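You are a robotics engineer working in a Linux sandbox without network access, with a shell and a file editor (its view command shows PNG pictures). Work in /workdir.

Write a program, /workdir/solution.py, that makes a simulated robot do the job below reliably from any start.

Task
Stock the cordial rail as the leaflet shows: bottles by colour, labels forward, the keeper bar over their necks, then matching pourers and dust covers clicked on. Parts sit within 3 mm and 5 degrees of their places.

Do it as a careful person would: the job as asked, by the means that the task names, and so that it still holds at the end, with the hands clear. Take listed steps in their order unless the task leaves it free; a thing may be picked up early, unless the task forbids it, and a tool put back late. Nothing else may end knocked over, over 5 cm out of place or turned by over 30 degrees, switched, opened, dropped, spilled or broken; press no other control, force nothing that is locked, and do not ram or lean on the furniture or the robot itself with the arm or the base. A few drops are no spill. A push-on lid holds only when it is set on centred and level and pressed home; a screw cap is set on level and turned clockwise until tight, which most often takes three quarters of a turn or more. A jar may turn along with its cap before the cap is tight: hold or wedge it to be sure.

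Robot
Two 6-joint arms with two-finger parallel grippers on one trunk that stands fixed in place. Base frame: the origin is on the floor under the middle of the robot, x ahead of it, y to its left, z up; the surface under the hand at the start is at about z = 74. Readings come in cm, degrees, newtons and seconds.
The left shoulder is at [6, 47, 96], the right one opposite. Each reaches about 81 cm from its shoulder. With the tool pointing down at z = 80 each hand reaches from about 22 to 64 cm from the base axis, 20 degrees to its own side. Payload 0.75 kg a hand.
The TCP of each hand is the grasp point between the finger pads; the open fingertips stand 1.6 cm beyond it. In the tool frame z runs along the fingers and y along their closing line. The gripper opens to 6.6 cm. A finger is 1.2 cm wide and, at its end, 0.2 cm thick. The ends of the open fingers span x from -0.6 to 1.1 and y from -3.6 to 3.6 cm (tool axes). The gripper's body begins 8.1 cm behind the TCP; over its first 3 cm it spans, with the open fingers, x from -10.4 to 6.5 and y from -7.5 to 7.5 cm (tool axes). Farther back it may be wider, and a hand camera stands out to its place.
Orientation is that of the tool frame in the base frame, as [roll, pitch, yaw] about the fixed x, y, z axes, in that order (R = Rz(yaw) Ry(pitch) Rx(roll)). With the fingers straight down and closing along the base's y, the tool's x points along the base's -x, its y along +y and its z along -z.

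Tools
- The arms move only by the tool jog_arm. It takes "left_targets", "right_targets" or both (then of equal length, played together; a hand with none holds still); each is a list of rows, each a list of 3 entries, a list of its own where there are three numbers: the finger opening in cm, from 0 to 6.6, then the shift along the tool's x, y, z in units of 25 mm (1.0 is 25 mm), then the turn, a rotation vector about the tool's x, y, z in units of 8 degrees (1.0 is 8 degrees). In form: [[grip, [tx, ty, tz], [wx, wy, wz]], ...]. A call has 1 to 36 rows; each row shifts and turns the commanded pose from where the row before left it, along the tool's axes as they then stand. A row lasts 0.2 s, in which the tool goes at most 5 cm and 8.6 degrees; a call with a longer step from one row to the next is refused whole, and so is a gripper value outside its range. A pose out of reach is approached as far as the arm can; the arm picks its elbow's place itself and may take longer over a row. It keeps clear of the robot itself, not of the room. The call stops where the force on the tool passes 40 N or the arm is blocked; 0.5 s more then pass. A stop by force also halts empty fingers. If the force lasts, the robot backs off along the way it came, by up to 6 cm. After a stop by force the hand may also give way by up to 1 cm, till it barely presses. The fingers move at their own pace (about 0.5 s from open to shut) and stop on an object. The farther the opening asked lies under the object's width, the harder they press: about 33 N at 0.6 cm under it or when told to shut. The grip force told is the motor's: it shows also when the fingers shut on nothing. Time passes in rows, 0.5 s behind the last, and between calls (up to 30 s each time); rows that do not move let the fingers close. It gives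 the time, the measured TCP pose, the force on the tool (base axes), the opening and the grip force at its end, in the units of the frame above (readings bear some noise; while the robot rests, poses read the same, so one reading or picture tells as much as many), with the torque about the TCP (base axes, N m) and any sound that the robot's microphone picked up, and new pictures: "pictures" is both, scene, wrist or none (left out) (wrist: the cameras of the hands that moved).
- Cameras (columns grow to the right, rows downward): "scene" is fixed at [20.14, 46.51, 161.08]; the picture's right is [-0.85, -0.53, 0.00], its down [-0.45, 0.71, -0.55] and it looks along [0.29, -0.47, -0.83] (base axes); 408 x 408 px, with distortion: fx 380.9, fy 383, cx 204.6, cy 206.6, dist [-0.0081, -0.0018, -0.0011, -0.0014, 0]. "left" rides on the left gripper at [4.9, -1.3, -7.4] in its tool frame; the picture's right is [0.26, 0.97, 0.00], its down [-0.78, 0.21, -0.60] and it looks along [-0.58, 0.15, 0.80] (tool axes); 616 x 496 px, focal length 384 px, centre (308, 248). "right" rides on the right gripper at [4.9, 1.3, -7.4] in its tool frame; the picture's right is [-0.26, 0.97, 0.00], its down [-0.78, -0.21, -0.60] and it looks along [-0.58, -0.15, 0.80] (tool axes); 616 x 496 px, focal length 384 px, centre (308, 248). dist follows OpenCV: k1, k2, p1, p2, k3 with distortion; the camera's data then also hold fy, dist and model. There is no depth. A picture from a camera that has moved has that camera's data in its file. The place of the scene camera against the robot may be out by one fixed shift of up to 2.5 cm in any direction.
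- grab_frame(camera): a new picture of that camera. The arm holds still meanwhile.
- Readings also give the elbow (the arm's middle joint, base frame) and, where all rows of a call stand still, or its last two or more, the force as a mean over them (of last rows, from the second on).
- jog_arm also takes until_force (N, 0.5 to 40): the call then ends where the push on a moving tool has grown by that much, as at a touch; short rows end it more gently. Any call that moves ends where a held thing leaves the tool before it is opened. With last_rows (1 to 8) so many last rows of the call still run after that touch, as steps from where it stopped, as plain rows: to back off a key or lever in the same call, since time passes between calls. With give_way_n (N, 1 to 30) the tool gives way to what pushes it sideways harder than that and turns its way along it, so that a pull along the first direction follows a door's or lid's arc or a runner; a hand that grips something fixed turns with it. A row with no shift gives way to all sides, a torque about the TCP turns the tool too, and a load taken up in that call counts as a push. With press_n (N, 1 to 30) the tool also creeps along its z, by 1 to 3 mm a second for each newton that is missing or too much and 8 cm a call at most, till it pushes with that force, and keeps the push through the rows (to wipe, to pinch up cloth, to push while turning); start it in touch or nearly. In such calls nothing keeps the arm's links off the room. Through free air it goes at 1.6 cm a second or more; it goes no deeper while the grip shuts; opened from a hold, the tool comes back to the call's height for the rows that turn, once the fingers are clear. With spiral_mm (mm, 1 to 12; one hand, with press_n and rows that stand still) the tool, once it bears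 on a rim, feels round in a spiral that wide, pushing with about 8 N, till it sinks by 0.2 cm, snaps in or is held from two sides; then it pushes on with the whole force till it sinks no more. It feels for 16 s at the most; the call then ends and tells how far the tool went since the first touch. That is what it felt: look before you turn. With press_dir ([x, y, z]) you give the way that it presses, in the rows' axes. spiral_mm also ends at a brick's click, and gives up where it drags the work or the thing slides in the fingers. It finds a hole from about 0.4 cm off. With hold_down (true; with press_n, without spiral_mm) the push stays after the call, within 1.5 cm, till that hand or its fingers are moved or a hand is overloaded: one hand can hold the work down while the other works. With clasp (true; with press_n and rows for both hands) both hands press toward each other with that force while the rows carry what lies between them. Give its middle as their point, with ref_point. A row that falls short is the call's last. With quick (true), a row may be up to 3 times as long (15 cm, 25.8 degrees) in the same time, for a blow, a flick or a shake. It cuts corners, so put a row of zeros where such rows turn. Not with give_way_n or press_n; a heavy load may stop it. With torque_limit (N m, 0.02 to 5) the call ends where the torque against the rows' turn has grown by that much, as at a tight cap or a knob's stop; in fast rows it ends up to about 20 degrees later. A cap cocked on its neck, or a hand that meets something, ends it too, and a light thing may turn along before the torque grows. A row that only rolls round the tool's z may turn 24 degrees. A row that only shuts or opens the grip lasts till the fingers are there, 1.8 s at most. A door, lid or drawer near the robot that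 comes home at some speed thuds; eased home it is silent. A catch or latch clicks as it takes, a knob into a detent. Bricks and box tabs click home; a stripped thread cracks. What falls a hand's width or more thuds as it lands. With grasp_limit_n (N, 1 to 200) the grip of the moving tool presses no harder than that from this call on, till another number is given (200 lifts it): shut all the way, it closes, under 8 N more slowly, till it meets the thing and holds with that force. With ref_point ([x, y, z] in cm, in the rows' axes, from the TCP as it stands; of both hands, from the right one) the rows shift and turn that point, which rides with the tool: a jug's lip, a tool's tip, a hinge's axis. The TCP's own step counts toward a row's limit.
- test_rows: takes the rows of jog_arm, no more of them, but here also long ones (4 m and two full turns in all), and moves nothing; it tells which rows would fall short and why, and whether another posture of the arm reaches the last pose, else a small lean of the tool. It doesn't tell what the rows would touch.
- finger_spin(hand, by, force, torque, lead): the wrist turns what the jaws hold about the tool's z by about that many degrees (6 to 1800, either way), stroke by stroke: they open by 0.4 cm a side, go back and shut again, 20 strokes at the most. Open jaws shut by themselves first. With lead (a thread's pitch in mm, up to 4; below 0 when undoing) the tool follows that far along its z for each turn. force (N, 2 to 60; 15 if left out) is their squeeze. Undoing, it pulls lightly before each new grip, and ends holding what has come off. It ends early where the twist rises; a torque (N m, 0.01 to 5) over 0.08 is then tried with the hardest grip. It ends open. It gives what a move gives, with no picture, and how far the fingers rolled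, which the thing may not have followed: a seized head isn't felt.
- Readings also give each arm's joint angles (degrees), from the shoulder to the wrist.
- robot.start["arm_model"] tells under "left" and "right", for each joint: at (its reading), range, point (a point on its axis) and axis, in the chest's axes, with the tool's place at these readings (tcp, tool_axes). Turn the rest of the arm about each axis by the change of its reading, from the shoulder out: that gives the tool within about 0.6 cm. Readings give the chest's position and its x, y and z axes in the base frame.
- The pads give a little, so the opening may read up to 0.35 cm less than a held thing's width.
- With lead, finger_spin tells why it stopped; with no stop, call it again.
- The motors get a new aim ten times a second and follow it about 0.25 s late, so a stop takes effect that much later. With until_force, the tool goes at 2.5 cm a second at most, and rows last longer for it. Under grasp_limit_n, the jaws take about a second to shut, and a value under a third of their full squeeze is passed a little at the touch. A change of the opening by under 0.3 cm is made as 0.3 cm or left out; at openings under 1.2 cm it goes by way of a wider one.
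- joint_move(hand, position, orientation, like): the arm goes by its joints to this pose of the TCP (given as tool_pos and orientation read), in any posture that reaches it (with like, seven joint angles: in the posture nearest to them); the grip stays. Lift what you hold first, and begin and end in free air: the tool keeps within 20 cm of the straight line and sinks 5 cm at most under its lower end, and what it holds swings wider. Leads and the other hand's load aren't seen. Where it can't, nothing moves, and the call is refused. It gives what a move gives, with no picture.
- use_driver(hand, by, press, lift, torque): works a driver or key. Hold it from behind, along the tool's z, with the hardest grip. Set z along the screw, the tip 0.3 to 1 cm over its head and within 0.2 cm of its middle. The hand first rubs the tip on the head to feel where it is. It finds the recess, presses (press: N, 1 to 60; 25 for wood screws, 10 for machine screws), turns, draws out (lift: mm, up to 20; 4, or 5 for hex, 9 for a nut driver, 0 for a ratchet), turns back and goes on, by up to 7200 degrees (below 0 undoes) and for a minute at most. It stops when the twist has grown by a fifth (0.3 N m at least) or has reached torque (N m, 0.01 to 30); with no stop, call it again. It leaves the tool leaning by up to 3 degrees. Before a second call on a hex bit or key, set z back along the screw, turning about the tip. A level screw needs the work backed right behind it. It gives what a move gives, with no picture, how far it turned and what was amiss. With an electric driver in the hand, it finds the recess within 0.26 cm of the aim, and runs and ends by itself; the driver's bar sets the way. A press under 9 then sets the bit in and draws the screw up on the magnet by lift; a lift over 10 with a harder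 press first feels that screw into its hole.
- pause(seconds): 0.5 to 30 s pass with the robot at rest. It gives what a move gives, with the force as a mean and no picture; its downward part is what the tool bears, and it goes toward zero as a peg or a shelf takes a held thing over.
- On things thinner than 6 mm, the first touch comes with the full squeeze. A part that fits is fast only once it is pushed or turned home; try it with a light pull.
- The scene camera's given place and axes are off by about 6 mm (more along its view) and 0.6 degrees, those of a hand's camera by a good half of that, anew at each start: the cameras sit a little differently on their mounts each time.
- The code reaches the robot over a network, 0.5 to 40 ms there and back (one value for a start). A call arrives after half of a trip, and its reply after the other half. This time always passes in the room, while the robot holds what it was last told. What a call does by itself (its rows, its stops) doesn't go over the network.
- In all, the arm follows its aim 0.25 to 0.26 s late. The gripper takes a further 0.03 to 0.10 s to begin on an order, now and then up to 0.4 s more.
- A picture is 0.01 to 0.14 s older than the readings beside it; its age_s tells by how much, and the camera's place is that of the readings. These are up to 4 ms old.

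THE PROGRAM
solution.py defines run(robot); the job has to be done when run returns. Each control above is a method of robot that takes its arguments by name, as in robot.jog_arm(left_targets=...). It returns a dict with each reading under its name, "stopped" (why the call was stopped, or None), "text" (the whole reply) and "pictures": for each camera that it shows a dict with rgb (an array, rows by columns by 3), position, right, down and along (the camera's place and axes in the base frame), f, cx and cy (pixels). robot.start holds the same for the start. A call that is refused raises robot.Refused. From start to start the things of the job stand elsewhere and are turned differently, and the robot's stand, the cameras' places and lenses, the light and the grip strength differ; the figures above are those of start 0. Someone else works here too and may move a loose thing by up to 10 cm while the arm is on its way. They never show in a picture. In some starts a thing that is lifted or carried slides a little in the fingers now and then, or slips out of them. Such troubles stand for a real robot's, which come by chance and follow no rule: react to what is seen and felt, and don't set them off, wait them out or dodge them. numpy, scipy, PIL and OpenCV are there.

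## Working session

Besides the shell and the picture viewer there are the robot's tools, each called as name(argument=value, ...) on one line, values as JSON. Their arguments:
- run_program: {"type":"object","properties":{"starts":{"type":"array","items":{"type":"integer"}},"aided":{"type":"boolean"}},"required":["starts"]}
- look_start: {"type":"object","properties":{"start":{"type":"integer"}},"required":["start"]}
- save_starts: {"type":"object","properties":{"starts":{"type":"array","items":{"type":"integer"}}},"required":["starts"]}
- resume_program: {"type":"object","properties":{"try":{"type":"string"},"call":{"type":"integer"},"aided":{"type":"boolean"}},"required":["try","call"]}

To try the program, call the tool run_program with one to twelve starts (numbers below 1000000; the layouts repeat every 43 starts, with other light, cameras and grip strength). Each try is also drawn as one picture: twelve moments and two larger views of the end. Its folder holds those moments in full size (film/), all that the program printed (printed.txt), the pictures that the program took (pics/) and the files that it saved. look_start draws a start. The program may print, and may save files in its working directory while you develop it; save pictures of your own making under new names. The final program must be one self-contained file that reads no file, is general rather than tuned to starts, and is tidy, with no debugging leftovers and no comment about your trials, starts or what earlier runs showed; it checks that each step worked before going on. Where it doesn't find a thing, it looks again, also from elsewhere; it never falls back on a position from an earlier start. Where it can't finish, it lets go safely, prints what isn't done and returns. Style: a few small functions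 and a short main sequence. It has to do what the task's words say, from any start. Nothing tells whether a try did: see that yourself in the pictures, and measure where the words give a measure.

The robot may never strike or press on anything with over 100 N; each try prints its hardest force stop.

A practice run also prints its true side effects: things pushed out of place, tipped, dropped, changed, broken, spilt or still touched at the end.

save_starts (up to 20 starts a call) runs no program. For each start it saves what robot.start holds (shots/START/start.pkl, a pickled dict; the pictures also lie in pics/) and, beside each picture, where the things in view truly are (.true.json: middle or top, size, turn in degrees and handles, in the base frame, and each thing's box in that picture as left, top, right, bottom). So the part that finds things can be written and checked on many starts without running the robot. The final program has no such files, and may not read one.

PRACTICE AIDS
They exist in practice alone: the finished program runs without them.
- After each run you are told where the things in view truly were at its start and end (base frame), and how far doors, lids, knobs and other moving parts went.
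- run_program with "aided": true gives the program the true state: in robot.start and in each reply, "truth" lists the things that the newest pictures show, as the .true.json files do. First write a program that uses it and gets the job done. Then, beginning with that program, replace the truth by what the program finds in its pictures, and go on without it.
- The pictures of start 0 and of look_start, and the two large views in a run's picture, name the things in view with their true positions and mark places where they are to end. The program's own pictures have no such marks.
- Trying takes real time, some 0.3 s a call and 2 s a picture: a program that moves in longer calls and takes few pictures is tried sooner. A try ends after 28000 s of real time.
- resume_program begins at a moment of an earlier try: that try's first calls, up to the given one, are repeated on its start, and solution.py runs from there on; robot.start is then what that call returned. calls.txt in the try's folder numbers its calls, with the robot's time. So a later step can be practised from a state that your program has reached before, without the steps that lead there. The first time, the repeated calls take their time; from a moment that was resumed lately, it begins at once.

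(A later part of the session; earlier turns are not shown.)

```bash
cd /workdir; cat sol/b_see.py
```

```text
# ------------------------------------------------------------- edge fitting
# An outline is an array with a row for each point: place, tangent, outward direction, and the
# weights on red, green and blue that are greater inside the edge than outside (all 0: any step).

FOCAL, CENTRE, SIZE = 384., np.array([308., 248.]), np.array([616, 496])
DARK, ANY, WARM = np.full(3, -1 / 3), np.zeros(3), np.array([.6, 0, -.6])
SHADES = dict(red=(-20, 14, .36), yellow=(41, 66, .58), green=(75, 150, .33), blue=(200, 260, .28), wood=(18, 66, .25))
CELL = .5
GROUND = grid(np.arange(22, 78, CELL), np.arange(-50, 50, CELL), [TABLE]).reshape(112, 200, 3)


def outline(places, tangents, outward, weights):
    return np.hstack(np.broadcast_arrays(places, tangents, outward, weights))


def line(a, b, outward, weights, n):
    a, b = np.array(a, float), np.array(b, float)
    return outline(a + np.outer((np.arange(n) + .5) / n, b - a), (b - a) / norm(b - a), outward, weights)


def circle(centre, radius, sense, weights, n):
    a = (np.arange(n) + .5) * 2 * np.pi / n
    out = np.c_[np.cos(a), np.sin(a), 0 * a]
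    return outline(centre + radius * out, np.cross(UP, out), sense * out, weights)


def turned(profile, eye, weights, n=40, pitch=.15):
    """The silhouette of a convex turned body; its profile runs from the bottom rim to the top rim."""
    P = np.array([(0, profile[0][1]), *profile, (0, profile[-1][1])], float)
    normals = np.diff(P, axis=0)[:, ::-1] * [1, -1]
    normals /= norm(normals, axis=1)[:, None]
    across, bearing, rows = np.hypot(*eye[:2]), np.arctan2(eye[1], eye[0]), []
    for (r, z), below, above in zip(P[1:-1], normals, normals[1:]):
        rim = circle([0, 0, z], r, 1, weights, n)
        faces = [np.c_[f[0] * rim[:, 6:8], np.full(n, f[1])] for f in (below, above)]
        shown = [(f * (eye - rim[:, :3])).sum(1) > 0 for f in faces]
        rim[:, 6:9] = faces[0] + faces[1]
        rows.append(rim[shown[0] != shown[1]])
    for (r0, z0), (r1, z1), f in zip(P[1:-2], P[2:-1], normals[1:]):
        c = (r0 - f[1] / f[0] * (eye[2] - z0)) / (across + 1e-9)
        for a in bearing + np.array([-1, 1]) * np.arccos(c) if abs(c) < 1 else []:
            out = np.array([np.cos(a), np.sin(a), 0])
            rows.append(line(r0 * out + z0 * UP, r1 * out + z1 * UP, out, weights, int(abs(z1 - z0) / pitch) + 1))
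    return np.vstack(rows)


def project(M, points):
    P = apply(M, points)
    return P[..., :2] / np.maximum(P[..., 2:], 1e-3) * FOCAL + CENTRE


def sample(image, u):
    """The image at the points u, with NaN outside of it."""
    return np.stack([map_coordinates(image[..., c], [u[..., 1], u[..., 0]], order=1, cval=np.nan)
                     for c in range(image.shape[2])], -1)


def find_steps(image, u, normals, weights, reach):
    """How far along each normal the best fitting step in the image lies, and whether there is one."""
    s = np.arange(-reach - 1, reach + 1.01, .5)
    values = sample(image, u[:, None] + normals[:, None] * s[:, None])
    steps, s, i = values[:, :-2] - values[:, 2:], s[1:-1], np.arange(len(u))
    g = np.where(weights.any(1)[:, None], (steps * weights[:, None]).sum(2), norm(steps, axis=2) / 1.7)
    g = np.nan_to_num(g, nan=-1)
    k = np.clip(np.argmax(np.minimum(g, 20 + g / 4) * (1 - .5 * abs(s) / (reach + 1)), 1), 2, len(s) - 3)
    around = np.arange(-2, 3)
    w = np.clip(g[i[:, None], k[:, None] + around] - .3 * g[i, k][:, None], 0, None)
    d = s[k] + .5 * (w @ around) / (w.sum(1) + 1e-9)
    return d, (g[i, k] > 4) & (abs(d) < reach)


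def shades(image):
    """For each shade where the picture has it, once its colour cast is taken out."""
    top, low = image.max(2), image.min(2)
    greys = np.vstack([image[(top > 90) & (top < 250) & (low > .75 * top)], np.ones(3)])
    grey = np.median(greys, 0).astype(np.float32)
    hue, purity, value = cv2.split(cv2.cvtColor(image * (grey.mean() / grey), cv2.COLOR_RGB2HSV))
    masks = {name: ((hue - a) % 360 < b - a) & (purity > least) & (value > 35) for name, (a, b, least) in SHADES.items()}
    masks['dark'] = (value < .45 * grey.mean()) & (purity < .4)
    return {name: cv2.morphologyEx(mask.astype(np.uint8), cv2.MORPH_CLOSE, np.ones((7, 7))) for name, mask in masks.items()}


class View:
    """A picture of a hand's camera, with the arm's state and the solids that block the sight in it."""

    def __init__(self, arm, rgb, blockers=()):
        self.arm, self.q = arm, arm.q
        self.image = cv2.GaussianBlur(rgb.astype(np.float32), (0, 0), .6)
        self.shades = shades(self.image)
        self.fingers, self.blockers = hand_solids(arm.width - .1)[:2], list(blockers)

    @property
    def tool(self):
        return self.arm.pose_at(self.q)

    @property
    def camera(self):
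        return self.tool @ self.arm.mount

    def sees(self, points, blockers=()):
        tool = self.tool
        return visible(tool @ self.arm.mount, points, [f.at(tool) for f in self.fingers] + self.blockers + list(blockers))

    def has(self, shade, points):
        u = np.clip(project(inv(self.camera), points).round(), 0, SIZE - 1).astype(int)
        return self.shades[shade][u[..., 1], u[..., 0]]

    def ground(self, image, z):
        """An image of this view laid onto a level plane, on the cells of GROUND; NaN where it is not seen."""
        points = GROUND.reshape(-1, 3) + z * UP
        values = sample(image[..., None].astype(np.float32), project(inv(self.camera), points))[:, 0]
        return np.where(self.sees(points), values, np.nan).reshape(GROUND.shape[:2])


def visible(camera, points, solids):
    """Which points a camera has in its picture, with none of the solids before them."""
    eye = camera[:3, 3]
    seen = (abs(project(inv(camera), points) - CENTRE) < SIZE / 2 - 4).all(1)
    if seen.any():
        middle = points[seen].mean(0)
        ray, radius = middle - eye, norm(points[seen] - middle, axis=1).max()
        for solid in solids:
            t = np.clip((solid.centre - eye) @ ray / (ray @ ray), 0, 1)
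            if norm(eye + t * ray - solid.centre) < solid.radius + radius:
                seen[seen] = ~solid.hides(points[seen], eye)
    return seen


class Fit:
    """Moves a pose till the outline that edges(eye) gives lies on the steps in the views.

    spread tells how far the pose may be off, as a turn and a shift along the axes of frame (else its own).
    """

    def __init__(self, views, edges, pose, spread, reach=16, blockers=(), frame=None):
        self.pose, self.bias = pose, 0.
        F = np.eye(4) if frame is None else inv(pose) @ frame
        A = jacobian(lambda v: np.r_[untwist(inv(F) @ twist(v) @ F), v[6]], np.zeros(7))[1]
        prior = A.T @ np.diag(np.r_[spread, .3] ** -2.) @ A
        for r in [r for r in (40, 30, 22, 16, 11, 7, 5, 3, 2, 2) if r <= reach]:
            found = [self.match(view, edges, r, blockers) for view in views]
            for _ in range(3):
                J, miss, ok = (np.concatenate(a) for a in zip(*[self.linearise(*f) for f in found]))
                w = ok / (1 + (4 * miss / r) ** 2) ** 2 / (r / 3) ** 2
                H = J.T @ (J * w[:, None])
                step = np.linalg.solve(H + prior, J.T @ (w * miss) + prior @ np.r_[untwist(inv(pose) @ self.pose), self.bias])
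                self.pose, self.bias = self.pose @ twist(-step), self.bias - step[6]
        self.count = int((ok & (abs(miss) < 1.2)).sum())
        self.share = self.count / max(len(ok), 1)
        self.information = H[:6, :6] - np.outer(H[6, :6], H[6, :6]) / (H[6, 6] + prior[6, 6])

    def match(self, view, edges, reach, blockers):
        to_camera = inv(view.camera)
        M = to_camera @ self.pose
        E = edges(inv(M)[:3, 3])
        E = E[view.sees(apply(self.pose, E[:, :3]), blockers)]
        u = project(M, E[:, :3])
        along, out = (project(M, E[:, :3] + .01 * E[:, k:k + 3]) - u for k in (3, 6))
        n = along[:, ::-1] * [1, -1]
        n *= (np.sign((n * out).sum(1)) / (norm(n, axis=1) + 1e-12))[:, None]
        d, ok = find_steps(view.image, u, n, E[:, 9:], reach)
        return to_camera, E[:, :3], u + n * d[:, None], n, ok

    def linearise(self, to_camera, X, targets, n, ok):
        M = to_camera @ self.pose
        P = apply(M, X)
        g = (np.c_[n, -(n * P[:, :2]).sum(1) / P[:, 2]] * FOCAL / P[:, 2:]) @ M[:3, :3]
        miss = ((project(M, X) - targets) * n).sum(1) + self.bias
        return np.c_[np.radians(np.cross(X, g)), g, np.ones(len(X))], miss, ok


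def best_place(evidence, template, yaws):
    """The level pose at which template(x, y) agrees best with the evidence on the cells of GROUND."""
    r = np.arange(-20, 20.01, CELL)
    x, y = np.meshgrid(r, r, indexing='ij')
    places = []
    for yaw in yaws:
        c, s = np.cos(np.radians(yaw)), np.sin(np.radians(yaw))
        kernel = template(c * x + s * y, c * y - s * x).astype(np.float32)
        score = cv2.filter2D(np.nan_to_num(evidence).astype(np.float32), -1, kernel, borderType=cv2.BORDER_CONSTANT)
        places.append((score.max(), *GROUND.reshape(-1, 3)[score.argmax()], yaw))
    _, x, y, z, yaw = max(places)
    return shift(x, y, z) @ turn(2, yaw)
```

```bash
cd /workdir; cat sol/c_things.py
```

```text
# ------------------------------------------------------------------- things

SOCKETS = dict(green=-9.3, red=-3.1, yellow=3.1, blue=9.3)
HUES = dict(green=[-.5, .7, -.2], red=[.7, -.7, 0], yellow=[0, .6, -.6], blue=[-.6, 0, .6])
CREAM = dict(green=[.4, 0, .6], red=[0, .5, .5], yellow=[0, 0, 1], blue=[.5, .5, 0])
POSTS = 13.7


def grasp_table(pose, width, cost, fitting):
    """Grasps: the tool's pose in a thing's frame, the width between the pads, a cost, and one more for fitting it so.

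    Planning fills in the openings before and after the grasp, and the thing's pose in its seat, in its base's frame.
    """
    return np.rec.fromarrays([pose, width, cost, fitting, 0 * cost, 0 * cost, 0 * pose], dtype=[
        ('pose', float, (4, 4)), ('width', float), ('cost', float), ('fitting', float),
        ('opening', float), ('release', float), ('seat', float, (4, 4))])


class Thing:
    """Something made of convex pieces. Its pose, None till it is found, follows its carrier: a hand or its base.

    It belongs at the pose seat in the frame of base, and goes down into it by DEPTH.
    """
    spread, reach = [.2, .2, 3, .5, .5, .05], 22

    def __init__(self, name, pieces, base=None, seat=None):
        self.name, self.local, self.carrier = name, None, None
        self.base, self.seat = base, seat
        self.shape, self.points = [hull(piece) for piece in pieces], np.vstack(pieces)

    @property
    def pose(self):
        return self.carrier.pose @ self.local if self.carrier else self.local

    def put(self, pose, carrier=None):
        self.local, self.carrier = inv(carrier.pose) @ pose if carrier else pose, carrier

    def solids(self):
        pose = self.pose
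        return [] if pose is None else [solid.at(pose) for solid in self.shape]

    def is_seen(self, fit):
        return fit.count > 50 and fit.share > .72

    def lookalikes(self, pose):
        """Poses that are easily taken for each other."""
        return [pose]


def slab_edges(eye, x, y, low, high, weights):
    """The silhouette of a block with half sizes x and y, seen from above."""
    rows = []
    for s in (-1, 1):
        a, b = (low if s * eye[1] > y else high), (low if s * eye[0] > x else high)
        rows += [line([-x, s * y, a], [x, s * y, a], [0, s, 0], weights, int(4 * x)),
                 line([s * x, -y, b], [s * x, y, b], [s, 0, 0], weights, int(4 * y))]
    return rows


class Rail(Thing):
    """Its front, with the coloured tags, is on its -y side."""
    outline = grid(np.linspace(-15, 15, 9), [-3.4, 3.4], [3])

    def __init__(self):
        posts = [rings([(.65, z) for z in np.arange(3, 13, 1.4)] + [(.4, 14.25)], x, n=6) for x in (-POSTS, POSTS)]
        super().__init__('rail', [grid([-14.9, 14.9], [-3.6, 3.6], [0, 3])] + posts)

    def edges(self, eye):
        rows = []
        for x in SOCKETS.values():
            for z, other in ((3, .9), (.9, 3)):
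                rim = circle([x, 0, z], 2.5, 1, -DARK, 40)
                behind = rim[:, :3] + (eye - rim[:, :3]) * (other - z) / (eye[2] - z)
                rows.append(rim[norm(behind[:, :2] - [x, 0], axis=1) < 2.25])
        E = np.vstack(slab_edges(eye, 14.8, 3.4, 3, 3, DARK))
        return np.vstack(rows + [E[((eye - E[:, :3]) * E[:, 6:9]).sum(1) < -1]])

    def guesses(self, views, board):
        def template(x, y):
            block = (abs(x) < 14.8) & (abs(y) < 3.4)
            sockets = np.hypot(abs(abs(x) - 6.2) - 3.1, y) < 2.5
            return 2. * (block & ~sockets) - (~block & (abs(x) < 17) & (abs(y) < 6))
        greys = [view.ground(view.image.max(2), 3) for view in views]
        dark = np.nansum([np.clip((.6 - grey / np.nanpercentile(grey, 70)) * 5, -1, 1) for grey in greys], 0)
        M = best_place(dark, template, range(0, 180, 3))
        return [M if self.pose is None or M[:3, 0] @ self.pose[:3, 0] > 0 else M @ turn(2, 180)]

    def front_votes(self, view):
        """Positive where the view shows the tags on the front or none on the back, negative the other way round."""
        votes = 0
        for sense, M in ((1, self.pose), (-1, self.pose @ turn(2, 180))):
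            eye = (inv(M) @ view.camera)[:3, 3]
            for colour, x in SOCKETS.items():
                tag = apply(M, grid(x + np.linspace(-2, 2, 9), [-3.45], [1.2, 1.7, 2.2]))
                if -eye[1] - 3.4 > .25 * norm(eye) and view.sees(tag).all():
                    votes += sense * (2 if view.has(colour, tag).mean() > .2 else -1)
        return votes


class Board(Thing):
    """The board for the pourers (in a strip), the covers (on pegs) and the bar (on its +y side)."""
    HOLDERS, BAR = (-9, -3, 3, 9), shift(0, 6.5, 2)
    outline = grid(np.linspace(-18, 18, 7), [-10, -3, 3, 9], [1])

    def __init__(self):
        pegs = [rings([(.3, .8), (.3, 1.4), (.3, 2)], x, -6.2, n=6) for x in self.HOLDERS]
        rests = [grid([x - .5, x + .5], [4.1, 8.9], [.8, 2.3]) for x in (-6.2, 6.2)]
        super().__init__('board', [grid([-15, 15], [-9, 9], [0, .8]), grid([-12, 12], [-1.6, 1.6], [.8, 2.8])] + pegs + rests)

    def edges(self, eye):
        """The plate's outline; till it is known which way round it lies, with that of the bar."""
        E = np.vstack(slab_edges(eye, 15, 9, 0, .8, WARM))
        bar = Bar.edges(eye - self.BAR[:3, 3]) + np.r_[self.BAR[:3, 3], np.zeros(6), -WARM]
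        return np.vstack([E[E[:, 1] < 4], bar[:len(bar) * (self.pose is None)]])

    def guesses(self, views, board):
        def template(x, y):
            plate = (abs(x) < 15) & (abs(y) < 9)
            return 2. * (plate & (y < 4.6)) - (~plate & (abs(x) < 18) & (abs(y) < 12))
        wood = np.nansum([2 * view.ground(view.shades['wood'], .8) - 1 for view in views], 0)
        middles = (0, 180) if self.pose is None else [untwist(self.pose)[2]]
        poses = [best_place(wood, template, middle + np.arange(-90, 90, 4)) for middle in middles]
        return [M @ shift(y=y) for M in poses for y in (-1.4, -.7, 0, .7, 1.4)]

    def height_at(self, x, y):
        """The height of what a loose part lies on at these places."""
        if self.pose is None:
            return TABLE + 0 * x
        P = apply(inv(self.pose), np.c_[x, y, 0 * x])
        return TABLE + .8 * ((abs(P[:, 0]) < 15) & (abs(P[:, 1]) < 9))


class Bar(Thing):
    level, DEPTH, CLICKS = True, 2.1, False
    HOLES = [(x, 1.25) for x in SOCKETS.values()] + [(-POSTS, .48), (POSTS, .48)]

    def __init__(self, rail):
        super().__init__('keeper bar', [grid(np.linspace(-14.7, 14.7, 21), [-1.9, 0, 1.9], [0, .5])], rail, shift(z=12.8))

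    @staticmethod
    def edges(eye):
        z = .5 * (eye[2] > 0)
        E = np.vstack([circle([x, 0, z], r, -1, ANY, int(28 * r)) for x, r in Bar.HOLES])
        near = ((eye - E[:, :3]) * E[:, 6:9]).sum(1) < 0
        sides = np.vstack(slab_edges(eye, 14.7, 1.9, z, z, ANY))
        return np.vstack([E[near], sides[((eye - sides[:, :3]) * sides[:, 6:9]).sum(1) < 0]])

    def guesses(self, views, board):
        return [board.pose @ board.BAR]

    def twins(self, n):
        return turn(2, 180 * rng.integers(2, size=n))

    def grasps(self, n):
        """Across its edges from above, or by its faces from the side."""
        x, lean, flat = rng.uniform(-8, 8, n), rng.uniform(-70, 70, n), rng.random(n) < .4
        edges = shift(x, 0, .25) @ turn(1, 180 - lean) @ self.twins(n) @ shift(-.3, 0, -.6)
        x = np.where(flat, 6.2 * rng.integers(-1, 2, n), x)
        faces = self.twins(n) @ shift(x, -.7, .25) @ turn(2, lean * .8) @ turn(0, -90) @ self.twins(n) @ shift(-.3)
        cost = (x / 6) ** 2 + (lean / 50) ** 2 + 1.5 * flat
        return grasp_table(np.where(flat[:, None, None], faces, edges), np.where(flat, .5, 3.8), cost, cost)


class Turned(Thing):
    """A coloured thing that is round about its z axis, which starts at its foot.

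    RESTS lists the ways it may rest: its tilt and the height of its coloured middle.
    HOLDER is the y and z of its foot in the board's holders.
    """
    spread, reach = [8, 8, .1, .5, .5, .5], 7

    def __init__(self, name, colour, profiles, painted, base, seat):
        super().__init__(f'{colour} {name}', [rings(profile) for profile in profiles], base, seat)
        self.colour, self.painted = colour, np.array(painted, float)

    def is_seen(self, fit):
        return fit.count > 25 and fit.share > .55

    def twins(self, n):
        """Random turns that leave it looking the same."""
        return turn(2, rng.uniform(0, 360, n))

    @staticmethod
    def across(height, lean, depth):
        """Tool poses all round it that close across its axis; at lean 0 the fingers come from its top."""
        n = len(height)
        return (shift(z=height) @ turn(2, rng.uniform(0, 360, n)) @ turn(1, 180 - lean) @
                turn(2, 180 * rng.integers(2, size=n)) @ shift(-.3, 0, -depth))

    def paint(self):
        """The shades that show on it, each with points inside of it."""
        return [(self.colour, self.painted)]

    def guesses(self, views, board):
        """Of many ways to rest where the pictures have its colour, some that fill that colour best."""
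        poses = np.concatenate([self.resting(view, board, 12000 // len(views)) for view in views])
        score = np.zeros(len(poses))
        for shade, points in self.paint():
            points = apply(poses, points)
            for view in views:
                seen = view.sees(points.reshape(-1, 3)).reshape(points.shape[:2])
                score += (seen * (view.has(shade, points) - .6 * (shade == self.colour))).sum(1)
        ends, chosen = apply(poses, self.points[[0, -1]] * UP), []
        while len(chosen) < 10 and len(poses) and score.max() > 0:
            best = score.argmax()
            chosen.append(poses[best])
            score[norm(ends - ends[best], axis=2).max(1) < 1.3] = 0
        return chosen + [board.pose @ shift(x, *self.HOLDER) for x in board.HOLDERS if self.HOLDER and board.pose is not None]

    def resting(self, view, board, n):
        """Random poses, standing or lying, whose coloured middle shows near that colour in a view."""
        pixels = np.argwhere(view.shades[self.colour])[:, ::-1]
        n = min(n, 10 * len(pixels))
        rays = np.c_[(pixels[rng.integers(max(len(pixels), 1), size=n)] - CENTRE) / FOCAL, np.ones(n)] @ view.camera[:3, :3].T
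        tilt, height = np.array(self.RESTS)[rng.integers(len(self.RESTS), size=n)].T
        eye, z = view.camera[:3, 3], TABLE + height
        for _ in range(2):
            x, y, _ = (eye + rays * ((z - eye[2]) / rays[:, 2])[:, None]).T
            z = board.height_at(x, y) + height
        poses = shift(x, y, z) @ turn(2, rng.uniform(0, 360, n)) @ turn(1, tilt) @ shift(z=-self.painted[:, 2].mean())
        return poses[(rays[:, 2] < 0) & (x > 20) & (x < 75) & (y > -44) & (y < 70)]


class Bottle(Turned):
    """Its label is on its -y side."""
    level, DEPTH, CLICKS = True, 2.1, False
    spread, reach, RESTS, HOLDER = [.3, .3, 10, .5, .5, .1], 16, [(0, 9.7)], None

    def __init__(self, colour, rail):
        body, neck = [(2.4, 0), (2.4, 3), (2.4, 6), (2.4, 9.4), (2, 10.6), (1, 11.8)], [(1, 11.8), (1, 14)]
        liquid = rings([(0.1, 9.4), (1.2, 9.4), (1.9, 9.4), (1.9, 7.5)])
        super().__init__('bottle', colour, [body, neck], liquid, rail, shift(SOCKETS[colour], 0, .9))

    def edges(self, eye):
        lip = [turned([(1, 13.77), (.9, 14)], eye, DARK), circle([0, 0, 14], .75, -1, DARK, 30)]
        body = turned([(2.4, .6), (2.4, 9.2)], eye, ANY, pitch=.3)
        return np.vstack(lip + [body[abs(body[:, 5]) > .5], self.label(eye)])

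    def lookalikes(self, pose):
        return pose @ turn(2, np.arange(0, 360, 15))

    def twins(self, n):
        return shift(np.zeros(n))

    def grasps(self, n):
        lean = rng.uniform(0, 85, n)
        cost = (lean / 45) ** 2
        return grasp_table(self.across(np.full(n, 13.05), lean, np.interp(lean, [0, 60], [.55, .3])), np.full(n, 2.), cost, cost)

    def label(self, eye):
        weights = CREAM[self.colour]
        rows = [circle([0, 0, z], 2.41, 1, weights, 72) for z in (3.3, 7.1)]
        rows[0][:, 6:9], rows[1][:, 6:9] = -UP, UP
        for s in (-1, 1):
            foot = 2.41 * np.array([s * .866, -.5, 0])
            rows.append(line(foot + 3.4 * UP, foot + 7 * UP, [s * .5, .866, 0], weights, 20))
        E = np.vstack(rows)
        facing = (E[:, :2] * (eye[:2] - E[:, :2])).sum(1) / 2.41 > .35 * norm(eye[:2] - E[:, :2], axis=1)
        return E[facing & (E[:, 1] < -1.2) & (norm(eye[:2]) > .25 * abs(eye[2] - 5) + 2.4)]


class Pourer(Turned):
    level, DEPTH, CLICKS = False, 1.7, True
    PLUG, COLLAR, SPOUT = [(.52, 0), (.68, .3), (.68, 1.7)], [(1.36, 1.7), (1.36, 2.78), (1.25, 2.9)], [(.34, 2.9), (.23, 6.3)]
    RESTS, HOLDER = [(64, 1.47), (80, 1.45), (92, 1.37), (92, 1.37), (108, 1.45), (120, 1.6)], (0, 1.1)

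    def __init__(self, bottle):
        painted = rings([(1.1, 1.95), (1.1, 2.65)], n=7)
        super().__init__('pourer', bottle.colour, [self.PLUG, self.COLLAR, self.SPOUT], painted, bottle, shift(z=12.3))

    def grasps(self, n):
        """By the collar; to lift it, also by the plug or the spout."""
        piece, lean, depth = rng.choice(3, n, p=[.25, .5, .25]), rng.uniform(0, 150, n), rng.uniform(.3, 1.1, n)
        height = np.choose(piece, [rng.uniform(.4, .9, n), rng.uniform(2.2, 2.4, n), rng.uniform(4, 5.6, n)])
        width = np.choose(piece, [1.36, 2.72, .68 - .065 * (height - 2.9)])
        cost = np.choose(piece, [.5, 0, .7]) + (depth - .3) ** 2
        return grasp_table(self.across(height, lean, depth), width, cost, np.where(piece == 1, (lean / 70) ** 2, np.inf))

    def paint(self):
        return [(self.colour, self.painted), ('dark', rings([(.3, .3), (.4, .8)], n=3))]

    def edges(self, eye):
        plug, collar, spout = turned(self.PLUG, eye, DARK, 16), turned(self.COLLAR, eye, HUES[self.colour]), turned(self.SPOUT, eye, ANY, 8, .3)
        ends = np.vstack([plug[plug[:, 2] < 1.69], spout[spout[:, 2] > 2.91]])
        return np.vstack([collar[~self.shape[0].hides(collar[:, :3], eye)], ends[~self.shape[1].hides(ends[:, :3], eye)]])


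class Cover(Turned):
    level, DEPTH, CLICKS = False, 3.4, True
    PROFILE = [(.78, 0), (.62, 3.5), (.44, 4.15)]
    RESTS, HOLDER = [(0, 2.3), (93, .68), (93, .68), (93, .68), (93, .68), (80, 1.1), (105, 1.1)], (-6.2, .8)

    def __init__(self, pourer):
        painted = rings([(.45, z) for z in (.4, 1.4, 2.4, 3.4)] + [(.15, 3.9)], n=4)
        super().__init__('dust cover', pourer.colour, [self.PROFILE], painted, pourer, shift(z=2.9))

    def edges(self, eye):
        return turned(self.PROFILE, eye, HUES[self.colour], 20)

    def lookalikes(self, pose):
        return [pose, pose @ shift(z=4.15) @ turn(1, 180)]

    def grasps(self, n):
        height, lean, depth = rng.uniform(.6, 3.4, n), rng.uniform(0, 150, n), rng.uniform(.3, 1.2, n)
        lowest = np.maximum(height - .6 - (1.66 - depth) * abs(np.cos(np.radians(lean))), 0)
        cost = .2 * (height - 2) ** 2 + (depth - .3) ** 2
        return grasp_table(self.across(height, lean, depth), 1.56 - .09 * lowest, cost, (lean / 70) ** 2)
```

```bash
cd /workdir; cat sol/d_arm.py
```

```text
# --------------------------------------------------------------------- arms

GIVE = np.array([1.5, .15, .2, 5., .75, 5.])
FOREARM, FOREARM_POINTS = post(5, -FORE, 3), rings([(4.5, z) for z in (3, -4, -11, -18, -25)], n=6)
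ELBOW_POINTS = grid([-10, 4], [-4, 4], [-4, 4])
ERROR_SPREAD = np.r_[1.2, .6, .7, 3, 1.5, 3.5, [.2] * 3, [.4] * 3, [.2] * 3, [.25] * 3]


class Arm:
    """One arm. Poses are true ones: the readings corrected by self.errors, which are the
    joints' offsets, a twist of the arm's base and a twist of its camera."""

    def __init__(self, robot, name):
        self.robot, self.name, self.side = robot, name, 1 if name == 'right' else -1
        s = self.side
        along, right = np.array([-.577, -.153 * s, .802]), np.array([-.256 * s, .967, 0])
        self.drawn_mount = shift(4.857, 1.288 * s, -7.375)
        self.drawn_mount[:3, :3] = Rotation.from_matrix(np.c_[right, np.cross(along, right), along]).as_matrix()
        self.set_errors(np.zeros(18))
        self.opening, self.play, self.load = 6.6, np.zeros(6), None
        self.read(robot.start)
        self.aim = forward(s, self.q)

    def set_errors(self, errors):
        self.errors = errors
        self.base = shift(*shoulder(self.side)) @ twist(errors[6:12]) @ shift(*-shoulder(self.side))
        self.mount = twist(errors[12:]) @ self.drawn_mount

    def pose_at(self, q):
        return self.base @ forward(self.side, q + self.errors[:6])

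    def joints_for(self, M):
        return inverse(self.side, inv(self.base) @ M) - self.errors[:6]

    @property
    def pose(self):
        return self.pose_at(self.q)

    def read(self, reply):
        M = shift(*reply[self.name + '_tool_pos'])
        M[:3, :3] = Rotation.from_euler('xyz', reply[self.name + '_orientation'], degrees=True).as_matrix()
        self.q, self.width = inverse(self.side, M), reply[self.name + '_width']
        self.force = np.array(reply.get(self.name + '_mean force', reply[self.name + '_force']))
        self.reply = reply

    def lag(self, q, play):
        """How far the joints' aims must lie beyond q, for gravity and for friction in the directions play."""
        r = norm((links(self.side, q)[1][:3, 3] - shoulder(self.side))[:2])
        return np.array([0, -.025 * r, -.48, 0, -.15, 0]) + play * [.2, .012 * r, .22, .08, .12, .22]

    def send(self, aims, **options):
        """Runs the rows that lead through these joint aims; gives why it stopped early, or None."""
        rows = []
        for M in forward(self.side, np.array(aims)):
            v = untwist(inv(self.aim) @ M)
            n = int(max(norm(v[:3]) / 8.4, norm(v[3:]) / 4.8)) + 1
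            for pose in [blend(self.aim, M, (i + 1) / n) for i in range(n)]:
                v, self.aim = untwist(inv(self.aim) @ pose), pose
                rows.append([float(self.opening), list(v[3:] / 2.5), list(v[:3] / 8)])
        for i in range(0, len(rows), 36):
            self.read(self.robot.jog_arm(**{self.name + '_targets': rows[i:i + 36]}, **options))
            stop = self.reply['stopped'] or next((key for key in self.reply if 'out of reach' in key), None)
            if stop:
                self.aim = forward(self.side, self.q)
                return stop

    def follow(self, path, rest=1, **options):
        """Goes through the joint angles of path, a row for each, making up for sag and friction."""
        aims, before, play = [], self.q, self.play
        for a, b in zip([self.q] + list(path), path):
            play = np.where(abs(b - a) > .01, np.sign(b - a), play)
            aims.append(b + self.lag(b, play))
        stop = self.send(aims + aims[-1:] * rest, **options)
        if stop:
            raise Failed(f'the {self.name} arm stopped: {stop}')
        self.play = play
        self.aim = forward(self.side, self.q + self.lag(self.q, play))

    def settle(self, M, point=(0, 0, 0), tolerance=.07, tries=8):
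        """Creeps the last millimetres, till a point that rides on the tool is where it would be at the pose M."""
        point = np.r_[point, 1]
        for _ in range(tries):
            pose = self.pose
            askew = norm(untwist(inv(pose) @ M)[:3]) > .9
            error = ((M - pose) @ point)[:3]
            if not askew and norm(error * [1, 1, .6]) < tolerance:
                return
            self.follow([self.joints_for(M if askew else shift(*error) @ pose)])

    def solids(self):
        wrist = self.base @ links(self.side, self.q + self.errors[:6])[1]
        return [solid.at(self.pose) for solid in hand_solids(self.width)] + [FOREARM.at(wrist)]

    def reaches(self, q):
        return ((q > LOW) & (q < HIGH)).all(-1)

    def room(self, q, solids, opening=None, load=None):
        """The clearance of the arm at each set of joint angles, with points of a load in the tool's frame."""
        if opening is None:
            opening, load = max(self.opening, self.width), self.load and apply(self.load.local, self.load.points)
        elbow, wrist, tool = (self.base @ M for M in links(self.side, q + self.errors[:6]))
        parts = [(elbow, ELBOW_POINTS), (wrist, FOREARM_POINTS)] + ([] if load is None else [(tool, load)])
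        return np.min([clearance(apply(M, points), solids) for M, points in parts] + [hand_room(tool, opening, solids)], 0)

    def paced(self, corners, pace=1.):
        """Joint angles, one for each row, along straight pieces in joint space, with a soft start and end."""
        fine = np.vstack([corners[:1]] + [np.linspace(a, b, 2 + 60 // len(corners))[1:] for a, b in zip(corners, corners[1:])])
        M = forward(self.side, fine)
        steps = untwist(inv(M[:-1]) @ M[1:])
        cost = np.max([norm(steps[:, :3], axis=1) / 7.5, norm(steps[:, 3:], axis=1) / 4,
                       abs(np.diff(fine, axis=0)).max(1) / 10], 0) / pace
        along = np.r_[0, np.cumsum(cost)]
        n = int(along[-1] + 2.5)
        speed = np.minimum(np.minimum(np.arange(n) + .7, n - np.arange(n) - .3), 2)
        marks = along[-1] * np.cumsum(speed) / speed.sum()
        return np.array([np.interp(marks, along, column) for column in fine.T]).T

    def ways(self, start, end, level):
        """Ways between two sets of joint angles, the short ones first; level ones only turn the tool about the vertical."""
        A, B = self.pose_at(start), self.pose_at(end)
        swing = untwist(B @ inv(A))[2]
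        for attempt in range(200):
            stray = rng.normal(size=(2, 6)) * (attempt > 15) * min(attempt, 80) / 80
            if level:
                vias = np.linspace(A[:3, 3], B[:3, 3], 12)[[1, 10]] + stray[:, :3] * 8 + 3 * min(attempt // 2, 6) * UP
                corners = np.vstack([A[:3, 3], vias, B[:3, 3]])
                t = np.linspace(0, 1, 40)
                x, y, z = (np.interp(t, [0, .2, .8, 1], column) for column in corners.T)
                angle = swing - 360 * np.sign(swing) * (attempt % 2)
                poses = shift(x, y, z) @ turn(2, angle * np.clip(1.25 * t - .125, 0, 1)) @ shift(*-A[:3, 3]) @ A
                q = self.joints_for(poses)
                q += np.outer(t, end - q[-1])
                if self.reaches(q[3:-3]).all() and abs(np.diff(q, axis=0)).max() < 25 and abs(q - self.joints_for(poses)).max() < 20:
                    yield q
            else:
                vias = np.linspace(start, end, 6)[[1, 4]] + stray * [20, 15, 20, 40, 30, 40] - [0, min(2 * attempt, 20), 0, 0, 0, 0]
                yield np.vstack([start, np.clip(vias, LOW, HIGH) if attempt else vias, end])

    def free_way(self, start, end, solids, level=False, margin=1.5, **held):
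        """The rows of the first way that keeps clear of the solids, or None."""
        ends = self.room(np.array([start, end]), solids, **held) - .2
        for corners in self.ways(start, end, level):
            path = self.paced(corners)
            q = np.vstack([path, (path[1:] + path[:-1]) / 2])
            apart = norm(self.pose_at(q)[:, None, :3, 3] - self.pose_at(np.array([start, end]))[:, :3, 3], axis=2)
            if (self.room(q, solids, **held) >= np.minimum(margin, (ends + .15 * apart).min(1))).all():
                return path

    def travel(self, q, solids):
        path = self.free_way(self.q, q, solids, bool(self.load and self.load.level))
        if path is None:
            raise Failed(f'the {self.name} arm has no free way')
        self.follow(path)

    def slide(self, M, step=1., **options):
        """Goes straight to a pose, by about step in each row."""
        start = self.pose
        v = untwist(inv(start) @ M)
        n = int(max(norm(v[3:]) / step, norm(v[:3]) / step / 3)) + 1
        path = self.joints_for(np.array([blend(start, M, (i + 1) / n) for i in range(n)]))
        if np.isnan(path).any():
            raise Failed(f'out of the {self.name} arm\'s reach')
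        self.follow(path, **options)

    def grip(self, opening):
        self.opening = opening
        self.send([inverse(self.side, self.aim)] * 3)


# -------------------------------------------------------------- calibration

class Survey:
    """Learns the arms' errors from sightings of landmarks that stand level."""

    def __init__(self, arms):
        self.arms, self.sightings, self.places = arms, [], []

    def note(self, view, fit, place):
        """place numbers the landmark's pose in self.places."""
        spread = inv(fit.information + np.eye(6) * 1e-2) + np.diag([.05] * 3 + [.02] * 3) ** 2
        self.sightings.append((view.arm, view.q, inv(fit.pose) @ view.camera, np.linalg.cholesky(inv(spread)).T, place))

    def shifted(self, x):
        return [M @ shift(v[0], v[1]) @ turn(2, v[2]) for M, v in zip(self.places, x[36:].reshape(-1, 3))]

    def misses(self, x):
        """The weighted miss of each sighting if the errors and the shifts of the places are x."""
        out, places = np.zeros((len(self.sightings), 6)), np.array(self.shifted(x))
        for arm, errors in zip(self.arms, x[:36].reshape(2, 18)):
            arm.set_errors(errors)
            mine = [i for i, s in enumerate(self.sightings) if s[0] is arm]
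            if mine:
                _, q, seen, weight, place = map(np.array, zip(*[self.sightings[i] for i in mine]))
                out[mine] = (weight @ untwist(seen @ inv(arm.pose_at(q) @ arm.mount) @ places[place])[..., None])[..., 0]
        return out

    def solve(self):
        """Updates the arms' errors and the places; gives the squared miss of each sighting."""
        x = np.r_[self.arms[0].errors, self.arms[1].errors, np.zeros(3 * len(self.places))]
        prior = np.r_[ERROR_SPREAD, ERROR_SPREAD, np.full(3 * len(self.places), 100.)] ** -2
        for i in range(4):
            r, J = jacobian(lambda x: self.misses(x).ravel(), x)
            w = np.repeat(1 / (1 + (r.reshape(-1, 6) ** 2).sum(1) / 25), 6) if i else np.ones(len(r))
            x = x - np.linalg.solve(J.T @ (J * w[:, None]) + np.diag(prior), J.T @ (w * r) + prior * x)
        misses = self.misses(x)
        self.places = self.shifted(x)
        return (misses ** 2).sum(1)


def look_poses(arm, target, distances, slant, n=6000):
    """Random joint angles at which the hand's camera has a point in the open part of its picture."""
    heading, tilt, roll = rng.uniform(-180, 180, n), slant * np.sqrt(rng.random(n)), rng.uniform(-180, 180, n)
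    cameras = shift(*target) @ turn(2, heading) @ turn(1, 180 - tilt) @ turn(2, roll) @ shift(z=-rng.uniform(*distances, n))
    q = arm.joints_for(cameras @ turn(0, -14) @ inv(arm.mount))
    return q[arm.reaches(q)]


def varied(candidates, start, n):
    """n of the joint angles that differ most from each other, in an order that is short to go from start."""
    scale, chosen = np.array([10, 10, 15, 50, 25, 80]), list(candidates[:1])
    while 0 < len(chosen) < n:
        chosen.append(candidates[norm((candidates[:, None] - chosen) / scale, axis=2).min(1).argmax()])
    order = [start]
    while chosen:
        order.append(chosen.pop(int(np.argmin([abs(q - order[-1]).max() for q in chosen]))))
    return order[1:]
```

```bash
cd /workdir; cat sol/e_bench.py sol/f_plan.py
```

```text
# ------------------------------------------------------------------ finding

LIMITS = [box([10, 130], [-130, 100], [60, TABLE]),    # table
          box([76, 130], [-130, 100], [60, 105]),      # leaflets
          box([10, 130], [-130, -42], [60, 82]),       # other work on the right
          box([-60, 130], [62.5, 100], [0, 200]),      # wall on the left
          box([-30, 14], [-30, 30], [0, 160])]         # trunk
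UNEXPLORED = box([10, 130], [-70, 70], [60, 91])


class Bench:
    """The arms, the things, and the ways to find these."""

    def __init__(self, robot):
        self.robot = robot
        self.arms = self.left, self.right = Arm(robot, 'left'), Arm(robot, 'right')
        self.rail, self.board = Rail(), Board()
        self.bar, self.bottles = Bar(self.rail), [Bottle(colour, self.rail) for colour in SOCKETS]
        self.pourers = [Pourer(bottle) for bottle in self.bottles]
        self.covers = [Cover(pourer) for pourer in self.pourers]
        self.things = [self.rail, self.board, self.bar] + self.bottles + self.pourers + self.covers
        self.limits, self.survey, self.marks = LIMITS + [UNEXPLORED], Survey(self.arms), {}

    def other(self, arm):
        return self.arms[arm is self.left]

    def solids(self, *but):
        return [solid for thing in self.things if thing not in but for solid in thing.solids()]

    def obstacles(self, arm):
        return self.limits + self.solids(arm.load) + self.other(arm).solids()

    def go(self, arm, q):
        arm.travel(q, self.obstacles(arm))

    def park(self, arm):
        self.go(arm, arm.joints_for(tool_pose([36, -42 * arm.side, 108], 0, 10)))

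    def look(self, arm, q=None):
        if q is not None:
            self.go(arm, q)
        return View(arm, self.robot.grab_frame(camera=arm.name)['pictures'][arm.name]['rgb'], self.other(arm).solids())

    def viewpoints(self, arm, points, distances, slant=45, side=None):
        """Free joint angles from which the hand's camera sees the points, those that see most of them first.

        With side, a level direction, the camera stands well to that side of them.
        """
        q = look_poses(arm, points.mean(0), distances, slant)
        if side is not None:
            rays = (arm.pose_at(q) @ arm.mount)[:, :3, 3] - points.mean(0)
            q = q[rays @ side > .4 * norm(rays, axis=1)]
        q = q[:500]
        q = q[arm.room(q, self.obstacles(arm)) > 2]
        fingers, others = hand_solids(arm.width)[:2], self.other(arm).solids()
        share = np.array([visible(tool @ arm.mount, points, [f.at(tool) for f in fingers] + others).mean()
                          for tool in arm.pose_at(q)])
        order = np.argsort(-share, kind='stable')
        return q[order[share[order] > .7 * share.max(initial=0)]]

    def best_fit(self, thing, views, guesses, spread, reach):
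        """The best of the fits that start from the guesses, or None if none shows the thing."""
        blockers = self.solids(thing)
        fits = [Fit(views, thing.edges, M, spread, reach, blockers) for M in guesses]
        return max(filter(thing.is_seen, fits), key=lambda fit: fit.count * fit.share, default=None)

    def spot(self, thing, views):
        """Finds a loose thing anywhere in the views; tells whether it did."""
        fit = self.best_fit(thing, views, thing.guesses(views, self.board), thing.spread, thing.reach)
        if fit:
            thing.put((self.best_fit(thing, views, thing.lookalikes(fit.pose), thing.spread, 7) or fit).pose)
        return fit is not None

    def sight(self, view, mark):
        """Adds what a view shows of a landmark to the survey; gives the miss, or None if it does not show."""
        survey = self.survey
        known = [] if mark.pose is None else [mark.pose]
        settled = sum(s[0] is view.arm for s in survey.sightings) >= 5
        fit = settled and self.best_fit(mark, [view], known, [1, 1, 1, .5, .5, .5], 11)
        fit = fit or self.best_fit(mark, [view], known + mark.guesses([view], self.board), [3, 3, 3, 1.5, 1.5, 1.5], 22)
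        if not fit:
            return None
        if mark in self.marks:
            survey.note(view, fit, self.marks[mark])
            if survey.solve()[-1] > 80 and settled:
                del self.marks[mark], survey.sightings[-1]
        if mark not in self.marks:
            self.marks[mark] = len(survey.places)
            survey.places.append(shift(*fit.pose[:2, 3], TABLE) @ turn(2, untwist(fit.pose)[2]))
            survey.note(view, fit, self.marks[mark])
        miss = survey.solve()[-1]
        for thing, place in self.marks.items():
            thing.put(survey.places[place])
        return miss

    def calibrate(self, arm, mark, region):
        """Looks at a landmark from many sides, till the sightings agree on the arm's errors; gives the views."""
        for _ in range(6):
            self.sight(self.look(arm, self.viewpoints(arm, region, (34, 46), 25)[0]), mark)
            if mark.pose is None:
                continue
            views = []
            for q in varied(self.viewpoints(arm, apply(mark.pose, mark.outline), (24, 38), 50), arm.q, 9):
                views.append(self.look(arm, q))
                self.sight(views[-1], mark)
            misses = self.survey.solve()[[s[0] is arm for s in self.survey.sightings]]
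            if (misses < 40).sum() >= 7 and np.median(misses) < 15:
                return views
            self.survey.sightings = [s for s in self.survey.sightings if s[0] is not arm]
            arm.set_errors(np.zeros(18))
            mark.put(None)
            del self.marks[mark]
        raise Failed(f'the {mark.name} was not found')

    def find_front(self, arm):
        """Turns the rail's pose round if its tags are on the other side."""
        rail, votes = self.rail, 0
        for sense in (1, -1) * 3:
            points = apply(rail.pose, grid(np.linspace(-11, 11, 8), [3.5 * sense], [1.7]))
            for q in self.viewpoints(arm, points, (22, 36), 60, sense * rail.pose[:3, 1])[:1]:
                votes += rail.front_votes(self.look(arm, q))
            if abs(votes) >= 3:
                self.survey_turn = votes < 0
                return votes
        raise Failed('the front of the rail was not found')


# ----------------------------------------------------------------- planning

BACK, LIFT, HOVER = 5., 3.5, 1.5    # the tool's stand-off from a grasp; a part's height over where it lay and where it goes in
MEETING = np.array([[32, -12, 99], [50, 12, 110]])


def strain(arm, q):
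    """A cost that grows toward the joints' limits and is infinite beyond them."""
    margin = np.minimum(q - LOW, HIGH - q)
    return np.where(arm.reaches(q), np.exp(-np.nan_to_num(margin).clip(0) / [5, 3, 5, 5, 8, 5]).sum(-1) * 3, np.inf)


def lever(arm, q):
    """The turn of the forearm's soft joint for each newton that pushes the tool up."""
    _, wrist, tool = links(arm.side, np.nan_to_num(q))
    return abs((np.cross(tool[:, :3, 3] - wrist[:, :3, 3], UP) * wrist[:, :3, 2]).sum(1)) / 100 * GIVE[3]


def tightness(room):
    return np.where(room > -.1, 2.5 * np.exp(-np.maximum(room, -.1) / .25), np.inf)


def cheapest(grasps, n):
    return grasps[np.argsort(grasps.cost)[:min(n, np.isfinite(grasps.cost).sum())]]


class Planner:
    """Finds how to bring a thing to a seat: in one hand, or from one hand to the other."""

    def __init__(self, bench, thing):
        self.bench, self.thing = bench, thing
        self.solids = bench.limits + bench.solids(thing)

    def grasps(self, n=16000):
        """Random grasps whose fingers meet the thing nowhere but with their pads."""
        g = self.thing.grasps(n)
        return g

    def visit(self, arm, grasps, frame, rise, field):
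        """Adds the cost of coming to the thing along the fingers, and of moving it straight up by rise."""
        def stops(g):
            tools = (frame if field == 'opening' else frame @ g.seat) @ g.pose
            return arm.joints_for(np.array([tools, tools @ shift(z=-BACK / 3), tools @ shift(z=-BACK),
                                            shift(z=rise / 3) @ tools, shift(z=rise) @ tools, shift(z=rise + 10) @ tools]))
        g, q = grasps.copy(), stops(grasps)
        g.cost += strain(arm, q[:5]).max(0) + .3 * np.minimum(strain(arm, q[5]), 3)
        g.cost[~(abs(q[:5] - q[0]).max((0, 2)) < 35)] = np.inf
        if field == 'release':
            g.cost += g.fitting + lever(arm, q[0]) * (6 if self.thing.CLICKS else 1)
        g = cheapest(g, len(g))
        g = g[(len(g) * np.linspace(0, 1, min(len(g), 1500), endpoint=False) ** (1 + (len(g) > 1500))).astype(int)]
        own = np.min([hand_room(g.pose @ shift(z=-back), g.width + .1, self.thing.shape) for back in (0, .7, 1.5, 2.5)], 0)
        g = g[own > -.03]
        q, price = stops(g), np.full(len(g), np.inf)
        shut = np.min([arm.room(q[i], self.solids, g.width) for i in (0, 3, 4)], 0)
        for gap, narrow in ((.8, 0), (.5, .3), (.25, 1.2)):
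            wide = np.maximum(g.width + 2 * gap, 1.3)
            here = narrow + tightness(np.min([shut] + [arm.room(q[i], self.solids, wide) for i in (0, 1, 2)], 0))
            g[field], price = np.where(here < price, wide, g[field]), np.minimum(here, price)
        g.cost += price
        return cheapest(g, len(g))

    def picks(self, arm, grasps, pose):
        return self.visit(arm, grasps, pose, LIFT, 'opening')

    def places(self, arm, grasps, seat):
        grasps = grasps.copy()
        grasps.seat = seat @ self.thing.twins(len(grasps))
        return self.visit(arm, grasps, self.thing.base.pose, self.thing.DEPTH + HOVER, 'release')

    def carries(self, arm, g, start, end):
        """Whether the arm has a free way between two poses of the thing."""
        return arm.free_way(*arm.joints_for(np.array([start, end]) @ g.pose), self.solids, self.thing.level,
                            opening=g.width, load=apply(inv(g.pose), self.thing.points)) is not None

    def above(self, g):
        return shift(z=self.thing.DEPTH + HOVER) @ self.thing.base.pose @ g.seat

    def direct(self, arm, pose, seat):
        """The best grasp with which one arm brings the thing from a pose to a seat, or None."""
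        g = self.grasps()
        g = g[np.isfinite(g.fitting)]
        if len(np.unique(self.thing.twins(8))) < 9:
            g = self.picks(arm, self.places(arm, g, seat), pose)
        else:
            g = self.places(arm, self.picks(arm, g, pose)[:300].repeat(24), seat)
        return next((g for g in g[:60:5] if self.carries(arm, g, shift(z=LIFT) @ pose, self.above(g))), None)

    def pairs(self, gives, takes):
        """Of two tables of grasps, pairs that hold the thing at once with room between the hands, the best first."""
        pairs = []
        for give in gives[(len(gives) * np.linspace(0, .9, 24) ** 2).astype(int)] if len(gives) and len(takes) else []:
            g = takes[(len(takes) * rng.random(500) ** 2).astype(int)]
            twins = self.thing.twins(len(g))
            g.pose, g.seat = twins @ g.pose, g.seat @ inv(twins)
            give.release, g.opening = max(give.width + 1.2, 1.3), g.width + 1.2
            hand = [solid.at(give.pose @ shift(z=-back)) for width, back in ((give.width, 0), (give.release, 0), (give.release, 3))
                    for solid in hand_solids(width)]
            room = np.min([hand_room(g.pose @ shift(z=-back), width, hand)
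                           for width, back in ((g.width, 0), (g.opening, 0), (g.opening, 1.5), (g.opening, 4))], 0)
            g.cost += give.cost + 2 * tightness(room - .15)
            pairs += [(give, take) for take in cheapest(g, 2)]
        return sorted(pairs, key=lambda pair: pair[1].cost)

    def meeting(self, giver, give, taker, take, start):
        """A pose of the thing at which both arms can hold it, or None."""
        n = 3000
        poses = shift(*rng.uniform(*MEETING, (n, 3)).T) @ turn(2, rng.uniform(0, 360, n))
        if not self.thing.level:
            poses = poses @ turn(1, np.degrees(np.arccos(rng.uniform(-1, 1, n)))) @ turn(2, rng.uniform(0, 360, n))
        holds = [(arm, g, arm.joints_for(poses @ g.pose), arm.joints_for(poses @ g.pose @ shift(z=-BACK - 2)))
                 for arm, g in ((giver, give), (taker, take))]
        cost = sum(strain(arm, q) + strain(arm, back) + np.where(abs(q - back).max(1) < 35, 0, np.inf) for arm, _, q, back in holds)
        cost += np.nan_to_num(abs(holds[0][2] - giver.joints_for(start @ give.pose)).max(1) +
                              abs(holds[1][2] - taker.joints_for(self.above(take) @ take.pose)).max(1)) / 300
        for i in np.argsort(cost)[:min(8, np.isfinite(cost).sum())]:
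            wrists = [links(arm.side, q[i])[1][:3, 3] for arm, _, q, _ in holds]
            if (wrists[0][1] - wrists[1][1]) * giver.side < -14 \
                    and all(arm.room(np.array([q[i], back[i]]), self.solids, 3.).min() > 2 for arm, _, q, back in holds) \
                    and self.carries(giver, give, start, poses[i]) and self.carries(taker, take, poses[i], self.above(take)):
                return poses[i]

    def passed(self, giver, gives, start):
        """The best way to hand the thing to the other arm: the two grasps and where they meet, or None."""
        taker = self.bench.other(giver)
        for give, take in self.pairs(gives, self.places(taker, self.grasps(), self.thing.seat))[:12]:
            meeting = self.meeting(giver, give, taker, take, start)
            if meeting is not None:
                return give, take, meeting

    def route(self):
        """The cheapest way to the thing's seat, as (cost, first arm, its grasp, the other's grasp, meeting), or None."""
        thing, routes = self.thing, []
        for arm in self.bench.arms:
            g = self.direct(arm, thing.pose, thing.seat)
            if g is not None:
                routes.append((g.cost, arm, g, None, None))
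        for arm in self.bench.arms:
            if min([route[0] for route in routes], default=np.inf) > 4 and not isinstance(thing, Bottle):
                way = self.passed(arm, self.picks(arm, self.grasps(), thing.pose), shift(z=LIFT) @ thing.pose)
                if way:
                    routes.append((way[1].cost + 1.5, arm, *way))
        return min(routes, key=lambda route: route[0], default=None)
```

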